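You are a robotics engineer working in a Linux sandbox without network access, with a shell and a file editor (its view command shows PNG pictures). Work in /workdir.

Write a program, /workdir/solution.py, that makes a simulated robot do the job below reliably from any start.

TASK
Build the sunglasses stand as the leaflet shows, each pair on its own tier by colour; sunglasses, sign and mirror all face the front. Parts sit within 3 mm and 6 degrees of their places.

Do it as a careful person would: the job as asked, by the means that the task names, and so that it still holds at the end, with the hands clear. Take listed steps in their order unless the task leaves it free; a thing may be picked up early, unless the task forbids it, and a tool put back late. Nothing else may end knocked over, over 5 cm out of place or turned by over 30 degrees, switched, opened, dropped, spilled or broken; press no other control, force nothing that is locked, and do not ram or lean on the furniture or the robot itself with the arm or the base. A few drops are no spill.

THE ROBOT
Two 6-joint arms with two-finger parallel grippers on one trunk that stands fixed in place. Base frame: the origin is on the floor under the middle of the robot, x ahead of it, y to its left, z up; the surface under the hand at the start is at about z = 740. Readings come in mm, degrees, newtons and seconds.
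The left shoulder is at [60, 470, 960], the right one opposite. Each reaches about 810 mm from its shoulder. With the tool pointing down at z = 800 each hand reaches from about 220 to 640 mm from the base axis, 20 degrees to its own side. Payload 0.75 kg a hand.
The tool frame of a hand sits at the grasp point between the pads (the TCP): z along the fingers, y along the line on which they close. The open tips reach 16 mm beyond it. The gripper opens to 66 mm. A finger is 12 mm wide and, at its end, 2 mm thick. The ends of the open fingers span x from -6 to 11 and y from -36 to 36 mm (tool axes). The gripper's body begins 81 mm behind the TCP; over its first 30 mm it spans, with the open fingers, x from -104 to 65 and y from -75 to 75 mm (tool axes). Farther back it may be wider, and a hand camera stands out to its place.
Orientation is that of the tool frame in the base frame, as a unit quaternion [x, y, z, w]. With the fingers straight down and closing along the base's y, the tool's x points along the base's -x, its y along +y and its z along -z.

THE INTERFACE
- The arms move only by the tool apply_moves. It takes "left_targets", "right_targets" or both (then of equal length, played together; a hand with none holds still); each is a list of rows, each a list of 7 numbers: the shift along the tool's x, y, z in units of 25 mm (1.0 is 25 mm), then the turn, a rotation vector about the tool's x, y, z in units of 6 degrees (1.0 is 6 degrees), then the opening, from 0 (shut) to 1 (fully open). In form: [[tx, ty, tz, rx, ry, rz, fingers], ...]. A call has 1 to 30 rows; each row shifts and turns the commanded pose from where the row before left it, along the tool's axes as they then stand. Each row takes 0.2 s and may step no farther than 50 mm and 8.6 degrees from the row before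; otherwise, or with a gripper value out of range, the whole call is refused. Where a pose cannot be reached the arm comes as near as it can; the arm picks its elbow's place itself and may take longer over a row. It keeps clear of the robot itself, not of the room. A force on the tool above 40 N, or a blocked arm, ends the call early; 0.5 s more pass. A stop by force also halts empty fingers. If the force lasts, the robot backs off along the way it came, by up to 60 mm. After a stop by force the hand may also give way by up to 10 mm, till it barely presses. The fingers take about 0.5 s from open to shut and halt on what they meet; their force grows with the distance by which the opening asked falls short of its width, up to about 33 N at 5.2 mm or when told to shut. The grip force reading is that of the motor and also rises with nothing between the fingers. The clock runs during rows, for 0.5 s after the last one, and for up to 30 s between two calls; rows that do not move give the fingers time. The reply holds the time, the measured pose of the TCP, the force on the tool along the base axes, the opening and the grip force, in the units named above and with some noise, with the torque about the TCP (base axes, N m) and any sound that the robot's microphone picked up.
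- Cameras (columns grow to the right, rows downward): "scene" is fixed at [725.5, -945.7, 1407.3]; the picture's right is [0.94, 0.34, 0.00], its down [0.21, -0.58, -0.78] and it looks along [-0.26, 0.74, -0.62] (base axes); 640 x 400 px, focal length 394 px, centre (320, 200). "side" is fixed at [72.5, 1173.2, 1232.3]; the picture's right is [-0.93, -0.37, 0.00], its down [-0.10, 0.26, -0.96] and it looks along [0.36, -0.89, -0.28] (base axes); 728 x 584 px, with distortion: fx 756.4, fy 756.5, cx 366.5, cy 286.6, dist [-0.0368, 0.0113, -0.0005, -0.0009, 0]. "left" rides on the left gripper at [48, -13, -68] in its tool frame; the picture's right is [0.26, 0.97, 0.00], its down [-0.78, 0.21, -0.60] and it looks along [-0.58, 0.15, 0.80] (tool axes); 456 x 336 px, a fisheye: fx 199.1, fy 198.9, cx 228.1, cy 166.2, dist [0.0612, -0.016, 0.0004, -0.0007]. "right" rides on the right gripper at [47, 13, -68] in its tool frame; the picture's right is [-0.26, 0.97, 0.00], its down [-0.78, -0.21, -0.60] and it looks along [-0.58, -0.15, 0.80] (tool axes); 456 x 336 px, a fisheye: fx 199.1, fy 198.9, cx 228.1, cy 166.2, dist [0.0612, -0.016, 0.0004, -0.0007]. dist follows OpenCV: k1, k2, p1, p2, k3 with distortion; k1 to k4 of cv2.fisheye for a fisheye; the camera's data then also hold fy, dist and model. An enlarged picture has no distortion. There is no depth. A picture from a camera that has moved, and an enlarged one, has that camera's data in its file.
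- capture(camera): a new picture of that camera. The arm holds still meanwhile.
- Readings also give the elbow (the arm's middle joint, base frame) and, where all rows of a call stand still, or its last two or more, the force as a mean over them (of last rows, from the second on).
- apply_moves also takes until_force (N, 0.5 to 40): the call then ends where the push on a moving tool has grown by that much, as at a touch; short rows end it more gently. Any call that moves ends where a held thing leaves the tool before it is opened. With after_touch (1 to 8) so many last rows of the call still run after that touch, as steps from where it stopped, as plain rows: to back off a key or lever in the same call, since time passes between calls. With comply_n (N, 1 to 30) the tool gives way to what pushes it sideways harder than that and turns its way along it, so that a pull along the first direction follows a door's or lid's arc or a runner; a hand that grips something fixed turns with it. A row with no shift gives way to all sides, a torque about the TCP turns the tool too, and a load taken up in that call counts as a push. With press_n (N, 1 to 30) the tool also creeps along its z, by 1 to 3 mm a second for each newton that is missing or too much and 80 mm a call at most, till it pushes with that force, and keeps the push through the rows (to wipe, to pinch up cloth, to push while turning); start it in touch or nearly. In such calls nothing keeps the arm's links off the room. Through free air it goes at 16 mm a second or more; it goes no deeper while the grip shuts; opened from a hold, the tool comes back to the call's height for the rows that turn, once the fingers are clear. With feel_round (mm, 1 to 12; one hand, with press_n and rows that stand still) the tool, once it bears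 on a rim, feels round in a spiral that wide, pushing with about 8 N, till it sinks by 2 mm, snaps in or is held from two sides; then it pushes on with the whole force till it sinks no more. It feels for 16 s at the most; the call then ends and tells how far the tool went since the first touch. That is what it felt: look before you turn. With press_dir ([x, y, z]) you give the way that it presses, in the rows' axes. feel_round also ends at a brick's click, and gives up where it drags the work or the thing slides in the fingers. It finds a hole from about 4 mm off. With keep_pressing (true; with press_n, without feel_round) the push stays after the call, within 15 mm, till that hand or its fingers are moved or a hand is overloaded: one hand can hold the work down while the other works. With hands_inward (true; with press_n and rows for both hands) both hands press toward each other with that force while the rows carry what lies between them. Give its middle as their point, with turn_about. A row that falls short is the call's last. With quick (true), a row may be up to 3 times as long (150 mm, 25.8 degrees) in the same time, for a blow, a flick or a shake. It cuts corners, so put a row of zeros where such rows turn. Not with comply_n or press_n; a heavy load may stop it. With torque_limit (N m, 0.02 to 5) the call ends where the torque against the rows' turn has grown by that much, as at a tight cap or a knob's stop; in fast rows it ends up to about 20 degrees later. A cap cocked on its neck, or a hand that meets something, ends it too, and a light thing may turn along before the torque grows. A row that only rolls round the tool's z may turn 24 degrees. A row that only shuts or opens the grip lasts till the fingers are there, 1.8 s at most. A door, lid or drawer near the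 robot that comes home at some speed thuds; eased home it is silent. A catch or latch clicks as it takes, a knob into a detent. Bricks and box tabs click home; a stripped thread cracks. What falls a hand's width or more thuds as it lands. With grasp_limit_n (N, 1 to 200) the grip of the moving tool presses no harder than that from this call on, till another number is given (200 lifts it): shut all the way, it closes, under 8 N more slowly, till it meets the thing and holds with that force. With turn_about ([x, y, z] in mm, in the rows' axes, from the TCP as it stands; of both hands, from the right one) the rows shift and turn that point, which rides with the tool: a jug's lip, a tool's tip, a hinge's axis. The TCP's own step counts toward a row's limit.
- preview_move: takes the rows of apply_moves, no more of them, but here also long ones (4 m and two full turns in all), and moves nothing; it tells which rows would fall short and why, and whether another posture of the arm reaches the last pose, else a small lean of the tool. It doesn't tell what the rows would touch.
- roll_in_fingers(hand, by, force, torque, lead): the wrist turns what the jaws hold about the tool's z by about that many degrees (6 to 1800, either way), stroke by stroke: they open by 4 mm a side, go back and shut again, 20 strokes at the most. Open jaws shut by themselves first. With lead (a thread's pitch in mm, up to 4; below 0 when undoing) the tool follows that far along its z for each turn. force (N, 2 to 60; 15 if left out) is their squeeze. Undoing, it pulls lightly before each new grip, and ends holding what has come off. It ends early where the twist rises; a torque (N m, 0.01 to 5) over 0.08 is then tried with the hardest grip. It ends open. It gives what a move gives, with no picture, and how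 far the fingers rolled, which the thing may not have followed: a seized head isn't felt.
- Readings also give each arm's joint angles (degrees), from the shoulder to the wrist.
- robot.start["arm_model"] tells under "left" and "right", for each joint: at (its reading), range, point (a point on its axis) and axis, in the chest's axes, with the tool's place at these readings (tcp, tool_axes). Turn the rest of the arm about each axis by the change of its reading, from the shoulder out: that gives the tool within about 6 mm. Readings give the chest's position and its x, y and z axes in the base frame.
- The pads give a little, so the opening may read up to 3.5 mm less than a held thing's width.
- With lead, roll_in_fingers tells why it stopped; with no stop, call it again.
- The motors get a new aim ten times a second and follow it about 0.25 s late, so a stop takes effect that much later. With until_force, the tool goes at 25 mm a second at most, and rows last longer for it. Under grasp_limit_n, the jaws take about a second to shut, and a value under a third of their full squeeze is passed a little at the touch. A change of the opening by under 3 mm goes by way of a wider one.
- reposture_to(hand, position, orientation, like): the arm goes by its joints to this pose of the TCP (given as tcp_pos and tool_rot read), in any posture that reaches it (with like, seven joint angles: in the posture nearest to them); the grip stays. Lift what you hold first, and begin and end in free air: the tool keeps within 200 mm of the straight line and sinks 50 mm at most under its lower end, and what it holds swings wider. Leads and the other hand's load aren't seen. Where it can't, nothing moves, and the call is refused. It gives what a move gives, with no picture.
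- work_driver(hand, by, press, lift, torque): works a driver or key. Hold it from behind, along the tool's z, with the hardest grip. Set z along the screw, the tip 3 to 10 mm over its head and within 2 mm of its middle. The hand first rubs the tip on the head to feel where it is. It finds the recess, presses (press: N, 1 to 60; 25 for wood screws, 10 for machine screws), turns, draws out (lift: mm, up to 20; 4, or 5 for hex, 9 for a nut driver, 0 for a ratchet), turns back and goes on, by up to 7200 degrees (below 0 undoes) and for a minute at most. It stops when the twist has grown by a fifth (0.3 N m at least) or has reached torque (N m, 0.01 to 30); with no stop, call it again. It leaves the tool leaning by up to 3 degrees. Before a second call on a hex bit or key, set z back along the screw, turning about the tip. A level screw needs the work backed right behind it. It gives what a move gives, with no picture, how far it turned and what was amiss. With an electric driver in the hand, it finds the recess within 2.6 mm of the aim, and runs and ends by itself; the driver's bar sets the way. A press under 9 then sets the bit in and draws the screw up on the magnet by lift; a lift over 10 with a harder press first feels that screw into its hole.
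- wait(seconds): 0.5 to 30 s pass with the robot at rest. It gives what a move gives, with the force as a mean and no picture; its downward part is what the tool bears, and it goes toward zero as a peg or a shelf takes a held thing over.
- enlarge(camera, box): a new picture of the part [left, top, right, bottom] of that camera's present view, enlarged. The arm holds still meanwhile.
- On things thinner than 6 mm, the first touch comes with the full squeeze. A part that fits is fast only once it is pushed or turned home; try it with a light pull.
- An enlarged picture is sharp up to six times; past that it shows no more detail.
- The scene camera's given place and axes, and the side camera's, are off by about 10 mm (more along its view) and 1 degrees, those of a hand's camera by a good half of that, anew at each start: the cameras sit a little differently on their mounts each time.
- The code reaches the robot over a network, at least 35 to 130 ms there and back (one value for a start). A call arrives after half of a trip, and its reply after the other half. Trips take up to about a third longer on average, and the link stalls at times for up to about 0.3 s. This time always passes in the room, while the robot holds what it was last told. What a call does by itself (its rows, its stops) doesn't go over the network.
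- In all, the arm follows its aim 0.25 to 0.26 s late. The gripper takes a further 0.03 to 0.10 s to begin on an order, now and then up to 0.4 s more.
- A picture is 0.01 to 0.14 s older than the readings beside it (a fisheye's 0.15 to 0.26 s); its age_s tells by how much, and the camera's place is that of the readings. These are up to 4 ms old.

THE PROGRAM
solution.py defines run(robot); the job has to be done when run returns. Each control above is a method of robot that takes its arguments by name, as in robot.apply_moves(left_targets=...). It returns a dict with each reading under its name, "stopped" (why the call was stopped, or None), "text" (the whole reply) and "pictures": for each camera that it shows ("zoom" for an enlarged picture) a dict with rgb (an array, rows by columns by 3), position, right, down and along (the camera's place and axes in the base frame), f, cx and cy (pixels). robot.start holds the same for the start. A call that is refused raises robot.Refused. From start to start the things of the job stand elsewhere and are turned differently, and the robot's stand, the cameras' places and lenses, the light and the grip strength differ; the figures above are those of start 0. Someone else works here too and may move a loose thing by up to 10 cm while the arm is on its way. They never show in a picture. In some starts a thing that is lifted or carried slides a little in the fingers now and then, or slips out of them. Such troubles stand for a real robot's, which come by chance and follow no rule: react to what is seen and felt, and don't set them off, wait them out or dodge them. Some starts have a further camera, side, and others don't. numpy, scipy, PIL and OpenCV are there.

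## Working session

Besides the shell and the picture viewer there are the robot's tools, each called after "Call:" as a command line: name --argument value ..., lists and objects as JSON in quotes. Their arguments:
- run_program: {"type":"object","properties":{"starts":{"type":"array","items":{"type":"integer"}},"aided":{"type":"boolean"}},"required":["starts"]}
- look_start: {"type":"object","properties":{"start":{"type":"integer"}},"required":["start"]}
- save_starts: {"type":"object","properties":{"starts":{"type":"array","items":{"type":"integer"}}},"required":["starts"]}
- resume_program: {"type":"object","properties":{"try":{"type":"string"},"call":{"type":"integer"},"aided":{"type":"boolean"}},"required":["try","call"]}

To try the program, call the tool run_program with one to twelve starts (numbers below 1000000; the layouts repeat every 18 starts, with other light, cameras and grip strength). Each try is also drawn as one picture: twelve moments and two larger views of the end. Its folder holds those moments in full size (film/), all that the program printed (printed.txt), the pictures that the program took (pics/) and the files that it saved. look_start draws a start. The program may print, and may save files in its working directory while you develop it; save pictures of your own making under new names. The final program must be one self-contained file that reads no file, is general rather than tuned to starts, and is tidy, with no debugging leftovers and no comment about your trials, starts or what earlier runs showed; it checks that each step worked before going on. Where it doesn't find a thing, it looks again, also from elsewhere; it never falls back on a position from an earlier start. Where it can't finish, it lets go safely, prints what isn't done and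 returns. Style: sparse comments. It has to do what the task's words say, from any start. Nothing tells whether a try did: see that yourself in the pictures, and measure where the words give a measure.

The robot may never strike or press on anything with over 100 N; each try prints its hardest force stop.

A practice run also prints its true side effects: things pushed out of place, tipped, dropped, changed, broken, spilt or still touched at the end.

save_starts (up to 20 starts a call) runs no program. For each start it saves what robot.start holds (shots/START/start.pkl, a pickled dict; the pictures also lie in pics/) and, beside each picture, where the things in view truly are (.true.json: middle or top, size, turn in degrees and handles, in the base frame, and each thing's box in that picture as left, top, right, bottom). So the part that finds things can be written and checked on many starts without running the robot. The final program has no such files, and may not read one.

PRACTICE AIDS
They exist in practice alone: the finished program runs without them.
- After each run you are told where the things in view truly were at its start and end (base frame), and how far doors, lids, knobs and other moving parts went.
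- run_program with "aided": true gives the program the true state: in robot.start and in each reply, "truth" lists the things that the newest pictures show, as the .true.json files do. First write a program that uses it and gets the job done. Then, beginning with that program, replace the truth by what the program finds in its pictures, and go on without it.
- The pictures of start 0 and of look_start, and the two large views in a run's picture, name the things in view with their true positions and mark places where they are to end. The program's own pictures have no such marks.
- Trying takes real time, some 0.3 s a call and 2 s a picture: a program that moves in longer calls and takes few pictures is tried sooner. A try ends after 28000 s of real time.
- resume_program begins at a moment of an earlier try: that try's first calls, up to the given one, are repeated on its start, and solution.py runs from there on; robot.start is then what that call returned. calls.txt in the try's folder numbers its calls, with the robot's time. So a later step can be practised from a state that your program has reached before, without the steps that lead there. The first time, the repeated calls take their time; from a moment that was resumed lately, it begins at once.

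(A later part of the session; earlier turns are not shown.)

```bash
cd /workdir; cat src/g_plan.py src/c_parts.py
```

```text
from f_world import *  #D

# ---------------------------------------------------------------- room to move

FINGER = np.array([[x, y, z, r] for z, y, r, xs in (
    (14.5, 1.2, 1.5, (0, 3.3, 6.7)), (9, 2.9, 2.8, (-1.5, 3, 7.5)), (1, 4.9, 4, (-3, 2.5, 7.5)),
    (-10, 7.8, 6, (-5.5, 1.5, 8)), (-24, 11, 9.5, (-8, 8)), (-42, 13, 13, (-11, 10)), (-62, 13, 15, (-13, 12)))
    for x in xs])
BODY = np.array([[x, y, -98, 18] for x in (-14, 14) for y in (-60, -30, 0, 30, 60)] + [
    [-80, -16, -130, 30], [-80, 16, -130, 30], [-48, 0, -135, 22], [38, 0, -100, 12], [0, 0, -140, 35],
    [0, 0, -190, 40]])
ROOM = np.array([[0, 0, 500, 120, 600, 500], [0, 0, 455, 165, 520, 455], [0, 0, TABLE - 500, 2000, 2000, 500]])


def spheres(opening, arm=None, load=None):
    """The hand, and the corners and edges of what it carries, as spheres in the tool's frame."""
    finger = FINGER + [0, opening / 2, 0, 0]
    balls = [finger, finger * [1, -1, 1, 1], BODY, [[*app(arm.mount, [0, 0, -9]), 17] if arm else [53, 0, -75, 22]]]
    if load:
        shape, T = load
        points = np.r_[shape.corners[:24], shape.edges[::max(1, len(shape.edges) // 70), :3]]
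        balls.append(np.c_[app(T, points), np.zeros(len(points))])
    return np.vstack(balls)


def limb(arm, q, balls):
    """The hand's spheres and the forearm's in the base frame, for each posture: middles and radii."""
    _, places, _ = arm.chain(q + arm.error(q))
    forearm = np.linspace(places[..., 3, :], places[..., 2, :], 5, axis=-2)
    return np.concatenate([app(arm.tool(q), balls[:, :3]), forearm], -2), np.r_[balls[:, 3], [38] * 5]


class Obstacles:
    def __init__(self, things, balls=(np.zeros((0, 3)), []), room=ROOM):
        """From (shape, pose) pairs and spheres."""
        frames = [T @ shape.frames for shape, T in things]
        self.frames = inv(np.concatenate([pose(balls[0]), *frames, pose(room[:, :3])]))
        self.halves = np.concatenate([0 * balls[0], *(shape.halves for shape, T in things), room[:, 3:]])
        self.radii = np.pad(balls[1], (0, len(self.halves) - len(balls[1])))

    def distance(self, points, radii=0.0, table=True):
        """The least gap to any box, for each row of points."""
        middle = points.reshape(-1, 3).mean(0)
        reach = norm(points - middle, axis=-1).max() + np.max(radii) + 50 + self.radii
        near = norm(np.maximum(abs(app(self.frames, middle[None])[:, 0]) - self.halves, 0), axis=1) < reach
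        near[-1] &= table
        gap, flat_points = np.full(points.size // 3, 100.0), points.reshape(-1, 3).T.astype(np.float32)
        for rows in np.array_split(np.flatnonzero(near), 1 + near.sum() * len(gap) // 300000):
            frames, halves = self.frames[rows].astype(np.float32), self.halves[rows, :, None].astype(np.float32)
            out = abs(frames[:, :3, :3] @ flat_points + frames[:, :3, 3:]) - halves
            gaps = np.sqrt((np.maximum(out, 0) ** 2).sum(1)) + np.minimum(out.max(1), 0) - self.radii[rows, None]
            gap = np.minimum(gap, gaps.min(0, initial=100))
        return np.minimum((gap.reshape(points.shape[:-1]) - radii).min(-1), 50.0)

    def clearance(self, arm, q, balls, table=True):
        """The gap between the obstacles and the hand or forearm, for each posture."""
        return self.distance(*limb(arm, q, balls), table)


def reachable(arm, T):
    """The postures for these tool poses, and how much ease each has left (below 0: out of reach)."""
    q = arm.joints(T)
    apart = norm(T[..., :2, 3] - arm.shoulder[:2], axis=-1)
    return q, np.minimum(arm.ease(q), (apart - 190) / 3)


def route(arm, goal, obstacles, balls):
    """Joint waypoints to the goal that keep well clear of things, lifting or drawing back the hand as needed."""
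    nodes = [arm.q, goal]
    for T in arm.tool(np.array(nodes)):
        inward = unit((arm.shoulder - T[:3, 3]) * [1, 1, 0])
        shifts = [up * Z + back * inward for up, back in ((45, 0), (110, 0), (100, 60), (190, 110), (20, 130))]
        q, ease = reachable(arm, pose(shifts) @ T)
        nodes += list(q[ease > -4])
    nodes += [arm.home, np.r_[goal[0], arm.home[1:]], np.r_[arm.q[0], arm.home[1:]]]
    known = {}

    def length(i, j):
        return norm((nodes[i] - nodes[j]) * [1, 1, 1, 0.5, 0.5, 0.25]) + 6

    def risk(i, j):
        if (i, j) not in known:
            q = np.linspace(nodes[i], nodes[j], 3 + int(length(i, j) / 2.2))
            gap, tips = obstacles.clearance(arm, q, balls), arm.fk(q)[:, :3, 3]
            needed = np.minimum(22, np.min([g - 1 + 0.2 * norm(tips - p, axis=1) for g, p in ends], axis=0))
            known[i, j] = 12 * np.maximum(needed - gap, 0).max() + 1000 * (gap < np.minimum(needed - 2, 3)).any()
        return known[i, j]

    ends = list(zip(obstacles.clearance(arm, np.array(nodes[:2]), balls), arm.fk(np.array(nodes[:2]))[:, :3, 3]))
    paths = [(0, *via, 1) for n in range(3) for via in itertools.permutations(range(2, len(nodes)), n)]
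    best, chosen = 1000, None
    for cost, path in sorted((sum(length(*leg) for leg in itertools.pairwise(path)), path) for path in paths):
        for leg in itertools.pairwise(path):
            cost += risk(*leg) if cost < best else 0
        if cost < best:
            best, chosen = cost, path
    return chosen and [nodes[i] for i in chosen[1:]]


def pointing(yaw, tilt):
    """The tool's axes when it points down, leaning by tilt towards the heading yaw, with the camera trailing."""
    return spin(2, yaw) @ spin(1, -tilt) @ np.diag([-1.0, 1, -1])


def viewpoints(arm, target, distance, obstacles, balls, slope=0):
    """Postures from which the camera sees the target past the fingers, the steepest and easiest first."""
    turn, tilt, scale = lattice((0, -25, 25, -50, 50), (-10, 5, 20, 35, 50, 65), (1, 0.85, 1.2)).T
    R = pointing(heading(target - arm.shoulder) + turn, tilt)
    sight = unit([-0.24, 0.1 * arm.side, 1])
    T = pose(target - (R @ (arm.mount[:3, 3] + np.outer(distance * scale, sight))[..., None])[..., 0], R)
    q, ease = reachable(arm, T)
    cost = abs(tilt + 14 - slope) + 0.3 * abs(turn) + 100 * abs(scale - 1) + 3 * np.maximum(8 - ease, 0)
    for i in np.argsort(cost):
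        if ease[i] > 0 and obstacles.clearance(arm, q[i:i + 1], balls)[0] > 25:
            yield cost[i], q[i]


# ---------------------------------------------------------------- grips

ROUGH = 30


def pair(x, y, z, axis, width, cost=ROUGH):
    return [((x, y, z), axis, width, cost), ((-x, -y, z), axis, width, cost)]


def bar_pinches(high, end):
    return [((0, 0, high), Y, 24, 0), *pair(30, 0, high, Y, 24), *pair(end, 0, high, Y, 24, ROUGH + 10)]


def glasses_pinches(half):
    return [((0, 0, half + 8), Y, 6, 0), *pair(64, 0, half + 4, Y, 6),
            *(((x, y, half + 11), X, 3.2, ROUGH) for x in (-69.5, 69.5) for y in (30, 70))]


PINCHES = {  # where the pads meet the part, the axis along which they close, the width there, and a cost
    "plinth": [((0, 8, 30), X, 24, 0), ((0, 20, 50), X, 12, 25), ((0, 26, 62), Y, 22, 29),
               *(((0, 26, 60), spin(1, roll)[:, 0], 15, 40) for roll in (-18, 18))],
    "beam": [((0, 0, 7.5), X, 28, 0), ((0, 0, 19.5), Y, 48, 20), *pair(0, 42, 6.5, X, 28),
             *pair(8, 42, 6, Z, 12), *pair(-8, 42, 6, Z, 12), ((0, 0, 14), X, 28, ROUGH)],
    "temple bar": [*bar_pinches(7.5, 62), *pair(30, 0, 5, Z, 10), *pair(0, 7, 5, Z, 10),
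                   *pair(79.5, 0, 17.6, X, 7, 150)],
    "grooved bar": [*bar_pinches(9, 50), *pair(30, 8, 7.5, Z, 15), *pair(-30, 8, 7.5, Z, 15), *pair(0, 8, 7.5, Z, 15)],
    "post": [((0, 0, 40), X, 24, 0), ((0, 0, 40), Y, 48, 6), ((0, 0, 74), X, 12, 20), ((0, 0, 74), Y, 22, 20),
             ((0, 0, 15), X, 24, ROUGH), ((0, 0, 15), Y, 48, ROUGH)],
    "cap": [((0, 0, 40), Y, 37.7, 0), ((0, 0, 40), X, 51.7, 8), ((0, 0, 22), Y, 37.7, ROUGH),
            ((0, 0, 22), X, 51.7, ROUGH), *pair(10, 0, 26.7, Z, 53.5), *pair(0, 5, 26.7, Z, 53.5)],
    "sign": [((0, 0, 19), Y, 5, 0), *pair(31, 0, 17, Y, 5), ((0, 0, -2), Y, 5, ROUGH),
             *pair(26, 2.5, 9, Z, 38), *pair(-26, 2.5, 9, Z, 38)],
    "mirror": [((0, 0, 50), Y, 6.2, 0), *pair(36, 0, 46, Y, 6.2), *pair(38, 0, 22, Y, 6.2),
               *pair(0, 2.5, -6, X, 36), *pair(28, 2.5, 31, Z, 62), *pair(-28, 2.5, 31, Z, 62)],
    "yellow sunglasses": glasses_pinches(21.5), "teal sunglasses": glasses_pinches(21),
    "pink sunglasses": glasses_pinches(23)}


SKEWS = {"temple bar": {24: (20, 35, 44)}, "grooved bar": {24: (20, 35, 44)}, "beam": {28: (20, 35)},
         "post": {12: (20, 35), 24: (20,)}, "cap": {37.7: (20,)}}  # by the width between the pads


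class Grips:
    """All the ways to hold one kind of part: tool poses in its frame, leaning about the line between the pads.
    A part far out may be met askew: the shutting fingers then turn it."""

    def __init__(self, kind):
        rows = []
        for (point, axis, width, cost), side, tilt in itertools.product(PINCHES[kind], (1, -1), range(-180, 180, 9)):
            down = Y if axis is Z else unit(axis[2] * axis - Z)
            skews = SKEWS.get(kind, {}).get(width, ()) * (26 < abs(tilt) < 55)
            grip = pose(point, np.c_[np.cross(side * axis, down), side * axis, down] @ spin(1, tilt)) @ pose(-PINCH)
            for skew in (0, *skews, *np.negative(skews)):
                rows.append((about(point, skew) @ grip, grip, width, min(width + 14 + 0.75 * abs(skew), OPEN), skew,
                             cost + 1.5 * abs(skew)))
        columns = [np.array(column) for column in zip(*rows)]
        poses, openings = columns[0], columns[3]
        own, hands = Obstacles([(SHAPES[kind], np.eye(4))], room=ROOM[:0]), np.array([spheres(o) for o in openings])
        coming = behind(poses, np.array([[0], [15], [35]]))
        free = own.distance(app(coming, hands[..., :3]), hands[..., 3]).min(0) > 1
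        self.poses, self.squared, self.widths, self.openings, self.skews, self.costs = (c[free] for c in columns)
        self.firm = (self.costs < ROUGH) & (self.skews == 0)
        lowest = (app(self.squared, hands[free, :, :3])[..., 2] - hands[free, :, 3]).min(1)
        self.upright = (self.squared[:, 2, 2] < -0.55) & (lowest > 0.5) & (kind not in SLOTS)
        points, bodies = (app(self.poses, p[None]) for p in (PINCH, -120 * Z))
        crossed = abs(self.poses[:, :3, 1] @ self.poses[:, :3, 1].T) < 0.5
        apart = norm(points - points[:, 0], axis=2) > 20
        self.shareable = (crossed | apart) & (norm(bodies - bodies[:, 0], axis=2) > 195)


MORTISES = {"beam": 24, "temple bar": 10, "grooved bar": 12}  # the height of the hole in the middle of the top


def hooks(kind):
    """Tool poses, in a part's frame, at which a corner of the shut fingertips is at its mortise."""
    turn, tilt = lattice(range(0, 360, 15), (-54, -45, -36, 36, 45, 54)).T
    return pose(MORTISES[kind] * Z, pointing(turn, tilt)) @ pose(-PINCH - 4 * Z - 4.8 * np.outer(np.sign(tilt), X))


def access(arm, T, openings, obstacles, rise, margin=0, away=raised):
    """What it costs the open hand to go to each of these poses, as a rule from above (infinite where it cannot)."""
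    cost, rows = np.full(len(T), np.inf), np.flatnonzero((T[:, 2, 2] < 0.2) & (abs(T[:, 2, 1]) < 0.5))
    q, ease = reachable(arm, away(T[rows], np.array([0, 0.25, 0.6, 1])[:, None] * rise))
    ease, tilt = ease.min(0), np.degrees(np.arctan2(T[rows, 2, 0], -T[rows, 2, 2]))
    usable = (ease > margin) & (abs(q[0] - q[-1]).max(1) < 50)
    for opening in set(openings[rows[usable]]):
        some, balls = usable & (openings[rows] == opening), spheres(opening, arm)
        height = (app(T[rows[some]], balls[:, :3])[..., 2] - balls[:, 3] * np.where(balls[:, 3] > 5, 1.25, 1)).min(1)
        some[some] = height > TABLE + 0.5 + margin / 2
        if some.any():
            gap = obstacles.clearance(arm, q[:, some], balls, False).min(0)
            cost[rows[some]] = np.where(gap > 2 + margin / 2, 2.5 * np.maximum(12 - gap, 0), np.inf)
    cost[rows] += 1.5 * np.maximum(12 - ease, 0) + 8 * np.clip(4 - ease, 0, 4) + 0.12 * abs(tilt) + 0.1 * abs(tilt - 20)
    return cost
from b_shape import *  #D

# ---------------------------------------------------------------- the kit (front along -y, z = 0 where a part rests)


def plinth():
    shape = Shape().block(0, 0, 0, 22, 120, 172, 10, 0.3, BLACK).hole(0, -72, 22, 81, 5.9, ANY)
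    return shape.block(0, 26, 22, 36, 24, 48, 2, 0.2, WALNUT).tenon(26, 36, 74, 12, 22, WALNUT).done()


def beam():
    shape = Shape().block(0, 0, 0, 12, 28, 160, 4, 0.3, OAK).block(0, 0, 12, 24, 24, 48, 2, 0.3, OAK)
    for y in (-65, 65):
        shape.tenon(y, 12, 21.3, 18, 7, OAK)
    return shape.hole(0, 0, 24, 12.9, 22.9, OAK).hole(0, 0, 0, 12.9, 22.9, OAK, -Z).done()


def temple_bar():
    shape = Shape().block(0, 0, 0, 10, 166, 24, 0.8, 0.8, OAK).hole(0, 0, 10, 18.6, 7.6, OAK)
    for x in (-79.5, 79.5):
        shape.block(x, 0, 10, 17, 7, 24, 0.8, 0.8, OAK)
    return shape.hole(0, 0, 0, 18.6, 7.6, OAK, -Z).done()


def grooved_bar():
    shape = Shape().block(0, 0, 0, 10, 120, 24, 0.8, 0.8, WALNUT).hole(0, 0, 10, 18.6, 7.6, WALNUT)
    for y in (-8.8, 8.8):
        shape.block(0, y, 10, 15, 120, 6.4, 0.8, 0.8, WALNUT)
    return shape.hole(0, 0, 0, 18.6, 7.6, WALNUT, -Z).done()


def post():
    shape = Shape().block(0, 0, 0, 54, 24, 48, 2, 0.2, WALNUT).tenon(0, 54, 92, 12, 22, WALNUT)
    return shape.hole(0, 0, 0, 12.9, 22.9, WALNUT, -Z).done()


def cap():
    shape = Shape().block(0, 0, 0, 53.5, 51.7, 37.7, 2.3, 0.1, OAK).hole(0, 0, 53.5, 36.8, 6.8, OAK)
    return shape.hole(0, 0, 0, 12.9, 22.9, OAK, -Z).done()


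def sunglasses(half, power, tint, sweep=0.0):
    shape = Shape(0.25).rod((-7, 0, half + 8), (7, 0, half + 8), 6, 8, 1.4, tint)
    for k in (-1, 1):
        rims = [oval(0, 0, 30.7 - inset, half - inset, power) for inset in (1.4, 3.3)]
        outer, inner = (p + [k * 36.5, 0, half] + sweep * np.outer((k * p[:, 0]).clip(0) * p[:, 2].clip(0), Z + k * X)
                        for p in rims)
        shape.plate(outer, 6, 1.4, tint)
        for face in (Y, -Y):
            shape.loop(inner + 1.6 * face, -1, face, 1.4, tint)
        shape.rod((k * 65, 0, half + 11), (k * 71.8, 0, half + 11), 6, 10, 1.4, tint, True)
        shape.rod((k * 69.5, 3, half + 11), (k * 69.5, 96, half + 11), 3.2, 8, 1.3, tint)
        shape.rod((k * 69.5, 96, half + 11), (k * 69.5, 133, 1.5), 3.2, 8, 1.3, tint, True)
    return shape.done()


def sign():
    shape = Shape().block(0, 0, -10, 28, 80, 5, 0.2, 0.2, RED, False)
    shape.loop(oval(0, 14.5, 37.2, 11.2, 2, 0.1) - 2.6 * Y, 0, -Y, 0, RED, -1)
    for z, tint in ((1.5, RED), (7, WHITE), (22, WHITE), (27, RED)):
        shape.patch(np.array([0, -2.5, z]), 40 * X, 0.1 * Z, -Y, tint)
    for x in (-38.7, 38.7):
        shape.patch(np.array([x, -2.5, 14]), 0.1 * X, 14 * Z, -Y, RED)
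    return shape.patch(np.array([0, 2.5, 14]), 40 * X, 14 * Z, Y, RED).done()


def mirror():
    shape = Shape().plate(oval(0, 31, 49, 30, 2, 15), 6.2, 1, WALNUT).box(pose((0, 0, -5)), (36, 6, 10))
    shape.loop(oval(0, 31, 45.3, 26.2, 2, 12) - 3.1 * Y, 0, -Y, 0, WALNUT, -1)
    shape.spots += [[*p, *Z, WALNUT] for p in np.linspace((-35, 0, 62), (35, 0, 62), 8)]
    for face, tint in ((-Y, GLASS), (Y, WALNUT)):
        shape.patch(31 * Z + 3.1 * face, 40 * X, 24 * Z, face, tint)
    return shape.done()


def holder():
    return Shape().block(0, 0, 0, 18, 110.3, 80, 6, 0.5, WHITE).done()


def leaflet(width=426, height=303, lean=29.7):
    shape, board = Shape(), pose((0, 0, 2), spin(0, -lean))
    up, back = board[:3, 2], board[:3, 1]
    shape.box(board @ pose((0, 2, height / 2)), (width, 4, height)).box(pose((0, 85, 60)), (width, 60, 120))
    rim = app(board, oval(0, height / 2, width / 2, height / 2, 2, 0.1))
    for p, t in zip(rim, unit(np.roll(rim, -1, 0) - np.roll(rim, 1, 0))):
        shape.edges.append([*p, *t, *-back, *-back, 0, ANY, -1])
    shape.patch(app(board, [0, 0, height / 2]), 0.63 * width * X, 0.62 * height * up, -back, PRINT)
    halo = app(board, oval(0, height / 2, width / 2 + 14, height / 2 + 14, 2, 10))
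    shape.spots += [[*p, *-back, BLANK] for p in halo[::2] if p[2] > 0]
    return shape.done(False)


SHAPES = {"plinth": plinth(), "beam": beam(), "temple bar": temple_bar(), "grooved bar": grooved_bar(),
          "post": post(), "cap": cap(), "sign": sign(), "mirror": mirror(), "holder": holder(), "leaflet": leaflet(),
          "yellow sunglasses": sunglasses(21.5, 3.3, YELLOW), "teal sunglasses": sunglasses(20.8, 2, TEAL, 0.005),
          "pink sunglasses": sunglasses(23.2, 2, PINK)}
COUNT = {kind: 3 if kind in ("beam", "temple bar", "grooved bar", "post") else 1 for kind in SHAPES}
FIXTURES = ("holder", "leaflet")
HOLDER_TOP = 18.0
TABS = {"sign": np.array([40, 2.5]), "mirror": np.array([18, 3])}
SLOTS = {"sign": pose((0, -25, HOLDER_TOP)), "mirror": pose((0, 25, HOLDER_TOP))}


def leaflet_steps():
    """Each step's part, the earlier step whose part takes it, its place there and how deep it goes in."""
    steps, core, top = [("plinth", 0, (0, 0, 0), 0), ("sign", 0, (0, -72, 22), 10)], 0, np.array([0, 26, 36])
    for colour in ("yellow", "teal", "pink"):
        n = len(steps)
        steps += [("beam", core, top, 38), ("temple bar", n, (0, 65, 12), 9), ("grooved bar", n, (0, -65, 12), 9),
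                  (colour + " sunglasses", n + 2, (0, 0, 10), 5), ("post", core, top + 24 * Z, 14)]
        core, top = n + 4, 54 * Z
    return steps + [("cap", core, top, 38), ("mirror", core + 1, (0, 0, 53.5), 10)]


STEPS = leaflet_steps()
```

```bash
cd /workdir; cat src/j_job.py
```

```text
from i_join import *  #D

# ---------------------------------------------------------------- the job

RESTAGE, HANDOVER = 50, 110
OVERHANG = Shape().block(0, 30.5, 0, 60, 166, 145, 1, 1, ANY).done()  # where the tiers stand over the table


def stand_at(T):
    poses = [T]
    for _, parent, place, _ in STEPS[1:]:
        poses.append(poses[parent] @ pose(place))
    return [(SHAPES[step[0]], T) for step, T in zip(STEPS, poses)]


def turns(kind):
    return np.array([np.eye(4), HALF_TURN][:2 if SHAPES[kind].period == 180 else 1])


def track_between(start, end):
    n = 2 + int(norm((end - start)[:3, 3]) / 25)
    return pose(np.linspace(start[:3, 3], end[:3, 3], n), start[:3, :3])


def ferrying(site):
    """Whether the stand leaves free the stretch of table that both arms reach."""
    return norm(site[:2, 3] - [330, 0]) > 230


def detours(kind, placing, ferry):
    """What it costs each arm to get on from each grip: by setting the part down, and by passing it over."""
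    grips, onward = GRIPS[kind], placing
    for _ in range(3):
        taken = onward + np.where(grips.skews, np.inf, grips.costs)
        passed = np.array([np.where(grips.shareable, costs, np.inf).min(1) for costs in taken[::-1]]) + HANDOVER
        retaken = np.where(grips.upright, taken, np.inf).min(None if ferry else 1, keepdims=True)
        parked = np.where(grips.upright, retaken + RESTAGE, np.inf) + np.zeros((2, 1))
        onward = np.min([placing, parked, passed], 0)
    return parked, passed


class Job(Joiner):
    def __init__(self, robot):
        super().__init__(robot)
        self.site, self.mishaps = None, (Trouble, robot.Refused, ValueError)

    def loose(self, kind=None):
        return [p for p in self.parts if not p.built and p.kind in PINCHES and kind in (None, p.kind)]

    def fixtures(self, more=()):
        return Obstacles([(p.shape, p.T) for p in self.parts if p.kind in FIXTURES] + [*more])

    def placing(self, kind, goal, obstacles, depth):
        """What each grip of each arm costs at the goal."""
        grips = GRIPS[kind]
        costs = [self.costs(kind, T, obstacles, depth + 30, grips.firm) for T in goal @ turns(kind)]
        return np.min(costs, 0) - grips.costs

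    def in_the_way(self, site):
        """The things that stand on the plinth's way to the site, too near it, or where the tiers will hang over."""
        plinth = self.the("plinth")

        def gap(part):
            local = app(inv(track_between(plinth.T, site)), app(part.T, part.shape.edges[::6, :3]))
            gaps = norm(np.maximum(abs(local[..., :2]) - [60, 86], 0), axis=-1)
            under = norm(np.maximum(abs(local[-1] - OVERHANG.centre) - OVERHANG.halves[0], 0), axis=-1).min()
            return min(gaps[1:].min() - 10, (gaps[-1] - np.where(local[-1, :, 2] > 40, 35, 0)).min(),
                       under - 18 * (part.kind in PINCHES))
        staying = norm((site - plinth.T)[:3, 3]) < 1
        return [part for part in self.parts if part is not plinth and gap(part) < (-9 if staying else 0)]

    def choose_site(self):
        """Where the stand is easiest to build. The plinth is too heavy to lift, so it keeps its heading."""
        here, fixtures, taking = self.the("plinth").T, self.fixtures(), {}
        for kind, grips in GRIPS.items():
            costs = np.array([self.costs(kind, part.T, fixtures, only=grips.upright | grips.firm)
                              for part in self.loose(kind)])
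            regrip = np.where(np.isfinite(costs.min(2, keepdims=True)) & (kind not in SLOTS), RESTAGE, np.inf)
            costs = np.minimum(np.where(grips.firm, costs - grips.costs, np.inf), regrip)
            taking[kind] = [np.minimum(costs, transfer).mean(0) + grips.costs
                            for transfer in (HANDOVER + ROUGH, HANDOVER + ROUGH if kind in SLOTS else RESTAGE + 20)]

        def effort(site):
            cost = sum(30 if part.kind in MOVABLE else np.inf for part in self.in_the_way(site))
            corners = app(site, SHAPES["plinth"].corners)
            if site is not here and (corners[:, 0].min() < 245 or self.within(corners) < -25):
                return np.inf
            return cost + 40 * (site is not here) + 0.1 * norm((site - here)[:3, 3])
        best, chosen, movable = np.inf, None, np.isfinite(self.costs("plinth", here, fixtures).min())
        spots = lattice(range(330, 520, 30), range(-170, 200, 30))
        for _ in range(2):
            sites = [here] + [pose((x, y, TABLE), here[:3, :3]) for x, y in spots if movable and x >= 330]
            for cost, site in sorted(((effort(site), site) for site in sites), key=lambda pair: pair[0]):
                stand = stand_at(site)
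                for n in (18, 1, 3, 13, 4, 14, 5, 15, 17, 2, 16):
                    if cost < best:
                        kind, _, _, depth = STEPS[n]
                        placing = self.placing(kind, stand[n][1], self.fixtures(stand[:n]), depth)
                        cost += (placing + taking[kind][int(ferrying(site))]).min()
                if cost < best:
                    best, chosen = cost, site
            if chosen is None:
                raise Trouble("there is no place where the arms can build the stand")
            spots = chosen[:2, 3] + lattice((-12, 0, 12), (-12, 0, 12))
        dbg.log("SITE", chosen[:2, 3], heading(here[:3, 0]), best)  #D
        return chosen

    def park(self, arm, onward=None):
        """Sets the held part down on a free spot, off the site, from which it can be taken on its onward way."""
        part, grips, plinth = arm.held, GRIPS[arm.held.kind], self.the("plinth")
        onward = np.tile(np.where(grips.firm, 0, np.inf), (2, 1)) if onward is None else onward
        onward = np.where(grips.upright & (grips.skews == 0), onward, np.inf)
        track = [(plinth.shape, T) for T in track_between(plinth.T, self.site)] if plinth else []
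        now, later = self.obstacles(), self.obstacles(more=[*stand_at(self.site), (OVERHANG, self.site), *track])
        tips = spheres(arm.wide)[:2 * len(FINGER)]
        z = TABLE + max(1 - (app(inv(part.T), tips[:, :3])[:, 2] - 1.25 * tips[:, 3]).min(), 0)
        spots = pose(RNG.uniform((290, -700, z), (680, 500, z), (6000, 3)), spin(2, RNG.uniform(0, 360, 6000)))
        spots = spots[reachable(arm, spots @ inv(part.T))[1] > 6]
        ahead = onward + grips.costs + 20 * (1 + grips.poses[:, 2, 2])
        ahead = np.min([np.where(reachable(self.arms[a], spots @ grips.poses[g])[1] > 8, ahead[a, g], np.inf)
                        for a in (0, 1) for g in np.argsort(ahead[a])[:12]], 0)
        outline = app(spots, part.shape.edges[::len(part.shape.edges) // 40, :3])
        room = np.where(outline[..., 0].min(1) > self.bounds[0][0], later.distance(outline, table=False), 0)
        if part.shuns:
            room[norm((spots - part.shuns.T)[:, :2, 3], axis=1) < 250] = 0
        bound = 0.02 * norm((spots - part.where())[:, :2, 3], axis=1) + np.where(room > 14, 0.8 * (50 - room), np.inf)
        bound -= 1.5 * np.minimum(self.within(outline), 0)
        best, chosen = np.inf, None
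        for n, i in enumerate(np.argsort(bound + ahead)[:200]):
            cost = bound[i] + access(arm, (spots[i] @ inv(part.T))[None], np.array([arm.wide]), now, HOVER)[0]
            if cost < best and (n < 15 or chosen is None):
                retaking = self.costs(part.kind, raised(spots[i], TABLE - z), later, only=np.isfinite(onward))
                cost += (retaking + onward).min()
                best, chosen = (cost, spots[i]) if cost < best else (best, chosen)
        if chosen is None:
            raise Trouble("there is no room to set the %s down" % part.kind)
        dbg.log("PARK", part.kind, chosen[:2, 3], round(best), self.within(app(chosen, part.shape.corners)).round(), app(chosen, part.shape.corners)[:, 1].max().round())  #D
        self.set_down(arm, chosen)

    def holding(self):
        """The arm that holds a part which can be set down, if any."""
        return next((arm for arm in self.arms if arm.held and GRIPS[arm.held.kind].upright[arm.grip]), None)

    def busy(self):
        """What it costs each arm to take hold of something."""
        return np.array([[np.inf if arm.held else 0] for arm in self.arms])

    def blockers(self, part, price, *spared):
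        """The fewest loose parts that have to go for a fair price, which is reckoned without the parts it is given."""
        gone = [p for p in self.loose() if p is not part and p not in spared and p.kind in MOVABLE]
        fair = price(gone).min() + 2 * RESTAGE
        if np.isinf(fair):
            self.unsure += [part] * (part.kind in MOVABLE)
            raise Trouble("the %s is out of reach" % part.kind)
        if price([]).min() < fair:
            return []
        for other in sorted(gone, key=lambda p: -norm((p.T - part.T)[:3, 3])):
            if price([p for p in gone if p is not other]).min() < fair:
                gone.remove(other)
        for other in gone:
            other.shuns = part
        dbg.log("BLOCKERS", part.kind, [p.kind for p in gone])  #D
        return gone

    def draw_in(self, part, price):
        """Pulls a flat part that is too far out for any grip to where its price is fair; tells whether it did."""
        arm = min(self.arms, key=lambda arm: norm(arm.shoulder - part.T[:3, 3]))
        if part.kind not in MORTISES or part.T[2, 2] < 0.99 or arm.held:
            return False
        tools, obstacles, options = hooks(part.kind), self.obstacles(part), []
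        for far, turn in lattice((45, 70, 95), (0, -30, 30)):
            shift = far * spin(2, heading(arm.shoulder - part.T[:3, 3]) + turn)[:, 0]
            track = track_between(part.T, pose(shift) @ part.T)
            costs = np.max([access(arm, T @ tools, np.zeros(len(tools)), obstacles, HOVER) for T in track], 0)
            room = obstacles.distance(app(track, part.shape.edges[::4, :3]), table=False).min()
            options.append((costs.min() + price(shift) + 0.2 * far + 5 * max(5 - room, 0), costs.argmin(), shift))
        cost, i, shift = min(options, key=lambda option: option[0])
        if np.isfinite(cost):
            self.pull(part, arm, tools[i], shift)
        return np.isfinite(cost)

    def take(self, parts, onward=None, *spared):
        """Picks up the one of these parts that costs least, with what each grip costs afterwards, or one in its way."""
        def price(part, gone=(), shift=(0, 0, 0)):
            ahead = np.where(GRIPS[part.kind].upright, 0, np.inf) if onward is None else onward
            costs = self.costs(part.kind, pose(shift) @ part.T, self.obstacles(part, *gone), only=np.isfinite(ahead))
            return costs + ahead + self.busy()
        part = min(parts, key=lambda p: min(price(p).min(), 1000 + price(p, self.loose()).min()))
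        if np.isinf(price(part, self.loose()).min()) and self.draw_in(part, lambda shift: price(part, (), shift).min()):
            return self.take(parts, onward, *spared)
        blockers = self.blockers(part, lambda gone: price(part, gone), *spared)
        if blockers:
            return self.take(blockers, None, part, *spared)
        costs = price(part) + 8 * self.setbacks * RNG.random(len(GRIPS[part.kind].costs))
        a, g = np.argwhere(costs == costs.min())[0]
        self.pick(part, self.arms[a], g)

    def set_aside(self, parts):
        if not self.holding():
            self.take(parts)
        self.park(self.holding())

    def cut_off(self):
        """The loose parts that the growing stand would keep the hands from."""
        stand, kinds = stand_at(self.site), [step[0] for step in STEPS]

        def price(part, steps):
            return self.costs(part.kind, part.T, self.fixtures(stand[:steps]), only=GRIPS[part.kind].upright).min()
        return [part for part in self.loose() if part.kind not in SLOTS
                and price(part, len(kinds) - 1 - kinds[::-1].index(part.kind)) > price(part, len(self.stand)) + RESTAGE]

    def bring(self, kind, goal, depth):
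        """Gets a part of this kind into a hand so that it can go to the goal; tells the arm and the part's turn."""
        grips, ferry = GRIPS[kind], ferrying(self.site)
        for _ in range(10):
            if (arm := self.holding()) and arm.held.kind != kind:
                self.park(arm)
                continue
            arm = next((arm for arm in self.arms if arm.held), None)
            if arm and arm.held.kind != kind:
                self.put_away(arm)
                raise Trouble("a hand had to be freed for the %s" % kind)
            bare = self.placing(kind, goal, self.obstacles(*self.loose()), depth)

            def price(gone):
                costs = self.placing(kind, goal, self.obstacles(*gone), depth)
                return costs[np.isfinite(bare).any(1)].min(1, initial=np.inf).sum()
            if not arm and (blockers := self.blockers(self.stand[0], price)):
                self.take(blockers)
                self.park(self.holding())
                continue
            placing = self.placing(kind, goal, self.obstacles(), depth)
            parked, passed = detours(kind, placing, ferry)
            onward = np.min([placing, parked, passed], 0)
            if not (arm or self.loose(kind)):
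                raise Trouble("the %s has gone" % kind)
            if not arm:
                self.take([part for part in self.loose(kind) if part.parent] or self.loose(kind), onward)
                continue
            a, g = self.arms.index(arm), arm.grip
            T = raised(goal, 2.5) @ turns(kind) @ inv(arm.held.T)
            direct = access(arm, T, np.full(len(T), arm.wide), self.obstacles(), depth + 30, -3)
            firm = grips.firm[g] and slip(inv(grips.squared[g]), arm.held.T)[0] < 10
            if firm and direct.min() < min(parked[a, g], passed[a, g], 1000) + 20:
                return arm, turns(kind)[direct.argmin()]
            if parked[a, g] < passed[a, g]:
                self.park(arm, np.minimum(placing, passed))
            else:
                self.hand_over(arm, onward[1 - a] + grips.costs)
        raise Trouble("no way to bring the %s" % kind)

    def turn_holder(self):
        """Where the sign or the mirror is out of reach, the holder is turned and drawn in a little by the sign."""
        sign, holder, grips = self.the("sign"), self.the("holder"), GRIPS["sign"]
        others, apart = self.obstacles(sign), self.obstacles(*map(self.the, ("holder", *SLOTS)))

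        def price(move):
            around = self.obstacles(*self.loose(), holder, more=[(SHAPES["holder"], move @ holder.T)])
            return sum(self.costs(kind, move @ self.the(kind).T, around, only=GRIPS[kind].firm).min() for kind in SLOTS)
        if price(np.eye(4)) < 75:
            return
        options, arm = [], min(self.arms, key=lambda arm: norm(arm.shoulder - sign.T[:3, 3]))
        for skew, far, turn in lattice((0, -10, 10, -20, 20), (0, 15, 30), (0, -45, 45)):
            turned = about(sign.T[:3, 3], skew)
            move = pose(far * spin(2, heading(arm.shoulder - sign.T[:3, 3]) + turn)[:, 0]) @ turned
            cost = sum(access(arm, T @ sign.T @ grips.poses, grips.openings + 0.5 * abs(skew), others, HOVER)
                       for T in (turned, move)) + np.where(grips.firm, 0, np.inf)
            room = apart.distance(app(move @ holder.T, holder.shape.edges[:, :3]), table=False)
            total = price(move) + 0.3 * (cost.min() + far + abs(skew)) + 5 * max(5 - room, 0)
            options.append((total, cost.argmin(), move, skew))
        cost, g, move, skew = min(options, key=lambda option: option[0])
        dbg.log("HOLDER", price(np.eye(4)), cost, skew, (move @ holder.T - holder.T)[:2, 3])  #D
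        if cost < price(np.eye(4)):
            self.drag(sign, arm, g, move @ sign.T, skew)
            self.scan(raised(holder.T, 40)[:3, 3], 240, span=0.4)

    def lay_plinth(self):
        plinth = self.the("plinth")

        def price(gone=()):
            costs = np.maximum.accumulate([self.costs("plinth", T, self.obstacles(plinth, *gone)) for T in track])
            return costs[1:] + 20 * np.arange(len(track) - 1)[::-1, None, None] + self.busy()
        self.site = self.choose_site()
        for _ in range(16):
            track = track_between(plinth.T, self.site)
            if self.holding() or self.in_the_way(self.site):
                self.set_aside(self.in_the_way(self.site))
            elif norm((self.site - plinth.T)[:3, 3]) < 10:
                break
            elif blockers := self.blockers(plinth, price):
                self.set_aside(blockers)
            else:
                i, a, g = np.argwhere((costs := price()) == costs.min())[0]
                self.drag(plinth, self.arms[a], g, track[i + 1])
                self.site = self.choose_site()
        plinth.built, self.site = True, plinth.T
        self.stand.append(plinth)

    def add_part(self, kind, parent, place, depth):
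        dbg.checkpoint(self, kind)  #D
        parent, plinth = self.stand[parent], self.stand[0]
        place = (np.eye(4) if parent.T[:3, 0] @ plinth.T[:3, 0] > 0 else HALF_TURN) @ pose(place)
        arm, turn = self.bring(kind, parent.T @ place, depth)
        self.insert(arm, parent, place @ turn, depth)

    def review(self):
        """Sunglasses may creep while the stand grows, so each pair is looked at once more; tells what is amiss."""
        faults = []
        for part in [part for part in self.stand[::-1] if "sunglasses" in part.kind]:
            taps, seen = [], self.inspect(part)
            while seen and not seated(part, 5, 2.1) and len(taps) < 4 and self.reseat(part, aim := lead(taps)):
                seen = self.inspect(part)
                taps.append((aim, misfit(part)[:2]))
            if not (seen and seated(part, 5, 3)):
                faults.append("the %s do not lie right" % part.kind)
        return ", ".join(faults)

    def put_away(self, arm):
        """Lets go of the held part just over a free spot, however it is held."""
        part, obstacles = arm.held, self.obstacles()
        spots = lattice(range(320, 620, 20), range(-660, 500, 20), (TABLE,))
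        down = pose(spots, pointing(heading(spots - arm.shoulder), 0))
        hang = max(TABLE - app(down[0] @ part.T, part.shape.corners)[:, 2].min(), 16)
        T = raised(down, hang + (12 if part.unseen else 4))
        q, ease = reachable(arm, T)
        square = app(T, part.shape.radius * lattice((-1, 0, 1), (-1, 0, 1), (0,)))
        room = np.min([obstacles.distance(square, 20, False), self.within(square),
                       obstacles.clearance(arm, q, self.hand(arm), False)], 0)
        T = T[np.where(ease > 8, 0.02 * norm((T - arm.tool())[:, :2, 3], axis=1) - room, np.inf).argmin()]
        self.travel(arm, arm.joints(raised(T, 60)))
        self.reach(arm, T, 0.3)
        self.forget(part)
        arm.jaws(OPEN)
        self.lift(arm, 80)

    def look_again(self, arm):
        """Tells whether the held part shows against another background."""
        self.travel(arm, arm.home)
        arm.held.unseen = not self.find_in_hand(arm)
        return not arm.held.unseen

    def recover(self):
        """After a mishap: finds out what the hands hold, lifts them clear and looks for what is missing."""
        for arm in self.arms:
            if arm.held:
                arm.jaws(0)
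                if arm.width < 1:
                    self.forget(arm.held)
            if self.obstacles().clearance(arm, arm.q[None], self.hand(arm))[0] < 25:
                self.back_off(arm)
            if arm.held and (self.setbacks == 5 or arm.held.unseen and not self.look_again(arm)):
                self.put_away(arm)
        if self.astray:
            self.find_stand()
            self.astray, self.site = False, self.stand[0].T
            if len(self.stand) == 1:
                self.stand.pop().built = False
        if self.setbacks == 3 and (arm := self.holding()):
            self.park(arm)

    def back_off(self, arm):
        """Draws the hand away by the clearer way: straight up or, if it is empty, along the fingers."""
        def gap(away):
            q = arm.joints(away(arm.tool(), np.array([8, 16, 28, 45])))
            return self.obstacles().clearance(arm, q, self.hand(arm)).sum()
        away = raised if arm.held else max(raised, behind, key=gap)
        self.reach(arm, away(arm.tool(), 45), 0.3, partly=True)

    def advance(self):
        """Takes the next step of the leaflet."""
        if not self.stand:
            if not self.drawn & set(SLOTS):
                self.turn_holder()
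            return self.lay_plinth()
        for _ in range(8):
            if any(arm.held for arm in self.arms) or not (parts := self.cut_off()):
                break
            self.set_aside(parts)
        self.add_part(*STEPS[len(self.stand)])

    def build(self):
        """Works through the job, recovering from setbacks; tells why it gave up, if it did."""
        while self.setbacks < 9:
            try:
                if self.setbacks:
                    self.recover()
                if not self.bounds:
                    self.survey()
                    dbg.save(self, "survey")  #D
                    dbg.checkpoint(self, "start")  #D
                self.find_missing()
                if lacking := [kind for kind in PINCHES if self.missing(kind)]:
                    return "not found: " + ", ".join(lacking)
                if len(self.stand) == len(STEPS):
                    dbg.checkpoint(self, "review")  #D
                    return self.review()
                self.advance()
                self.setbacks = 0
            except self.mishaps as trouble:
                dbg.log("TROUBLE", trouble, "" if isinstance(trouble, Trouble) else dbg.trace())  #D
                self.setbacks, reason = self.setbacks + 1, str(trouble)
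                print("Setback:", reason)
        return reason

    def withdraw(self):
        for arm in self.arms:
            try:
                if arm.held:
                    self.put_away(arm)
                if self.obstacles().clearance(arm, arm.q[None], self.hand(arm))[0] < 25:
                    self.back_off(arm)
                self.travel(arm, arm.home, False)
            except self.mishaps as trouble:
                print("While withdrawing:", trouble)


def run(robot):
    robot = dbg.Counted(robot)  #D
    job = Job(robot)
    reason = job.build()
    job.withdraw()
    dbg.save(job)  #D
    if reason:
        left = ", ".join(step[0] for step in STEPS[len(job.stand):])
        print("Not done: %s. Still to fit: %s." % (reason, left or "nothing"))
```

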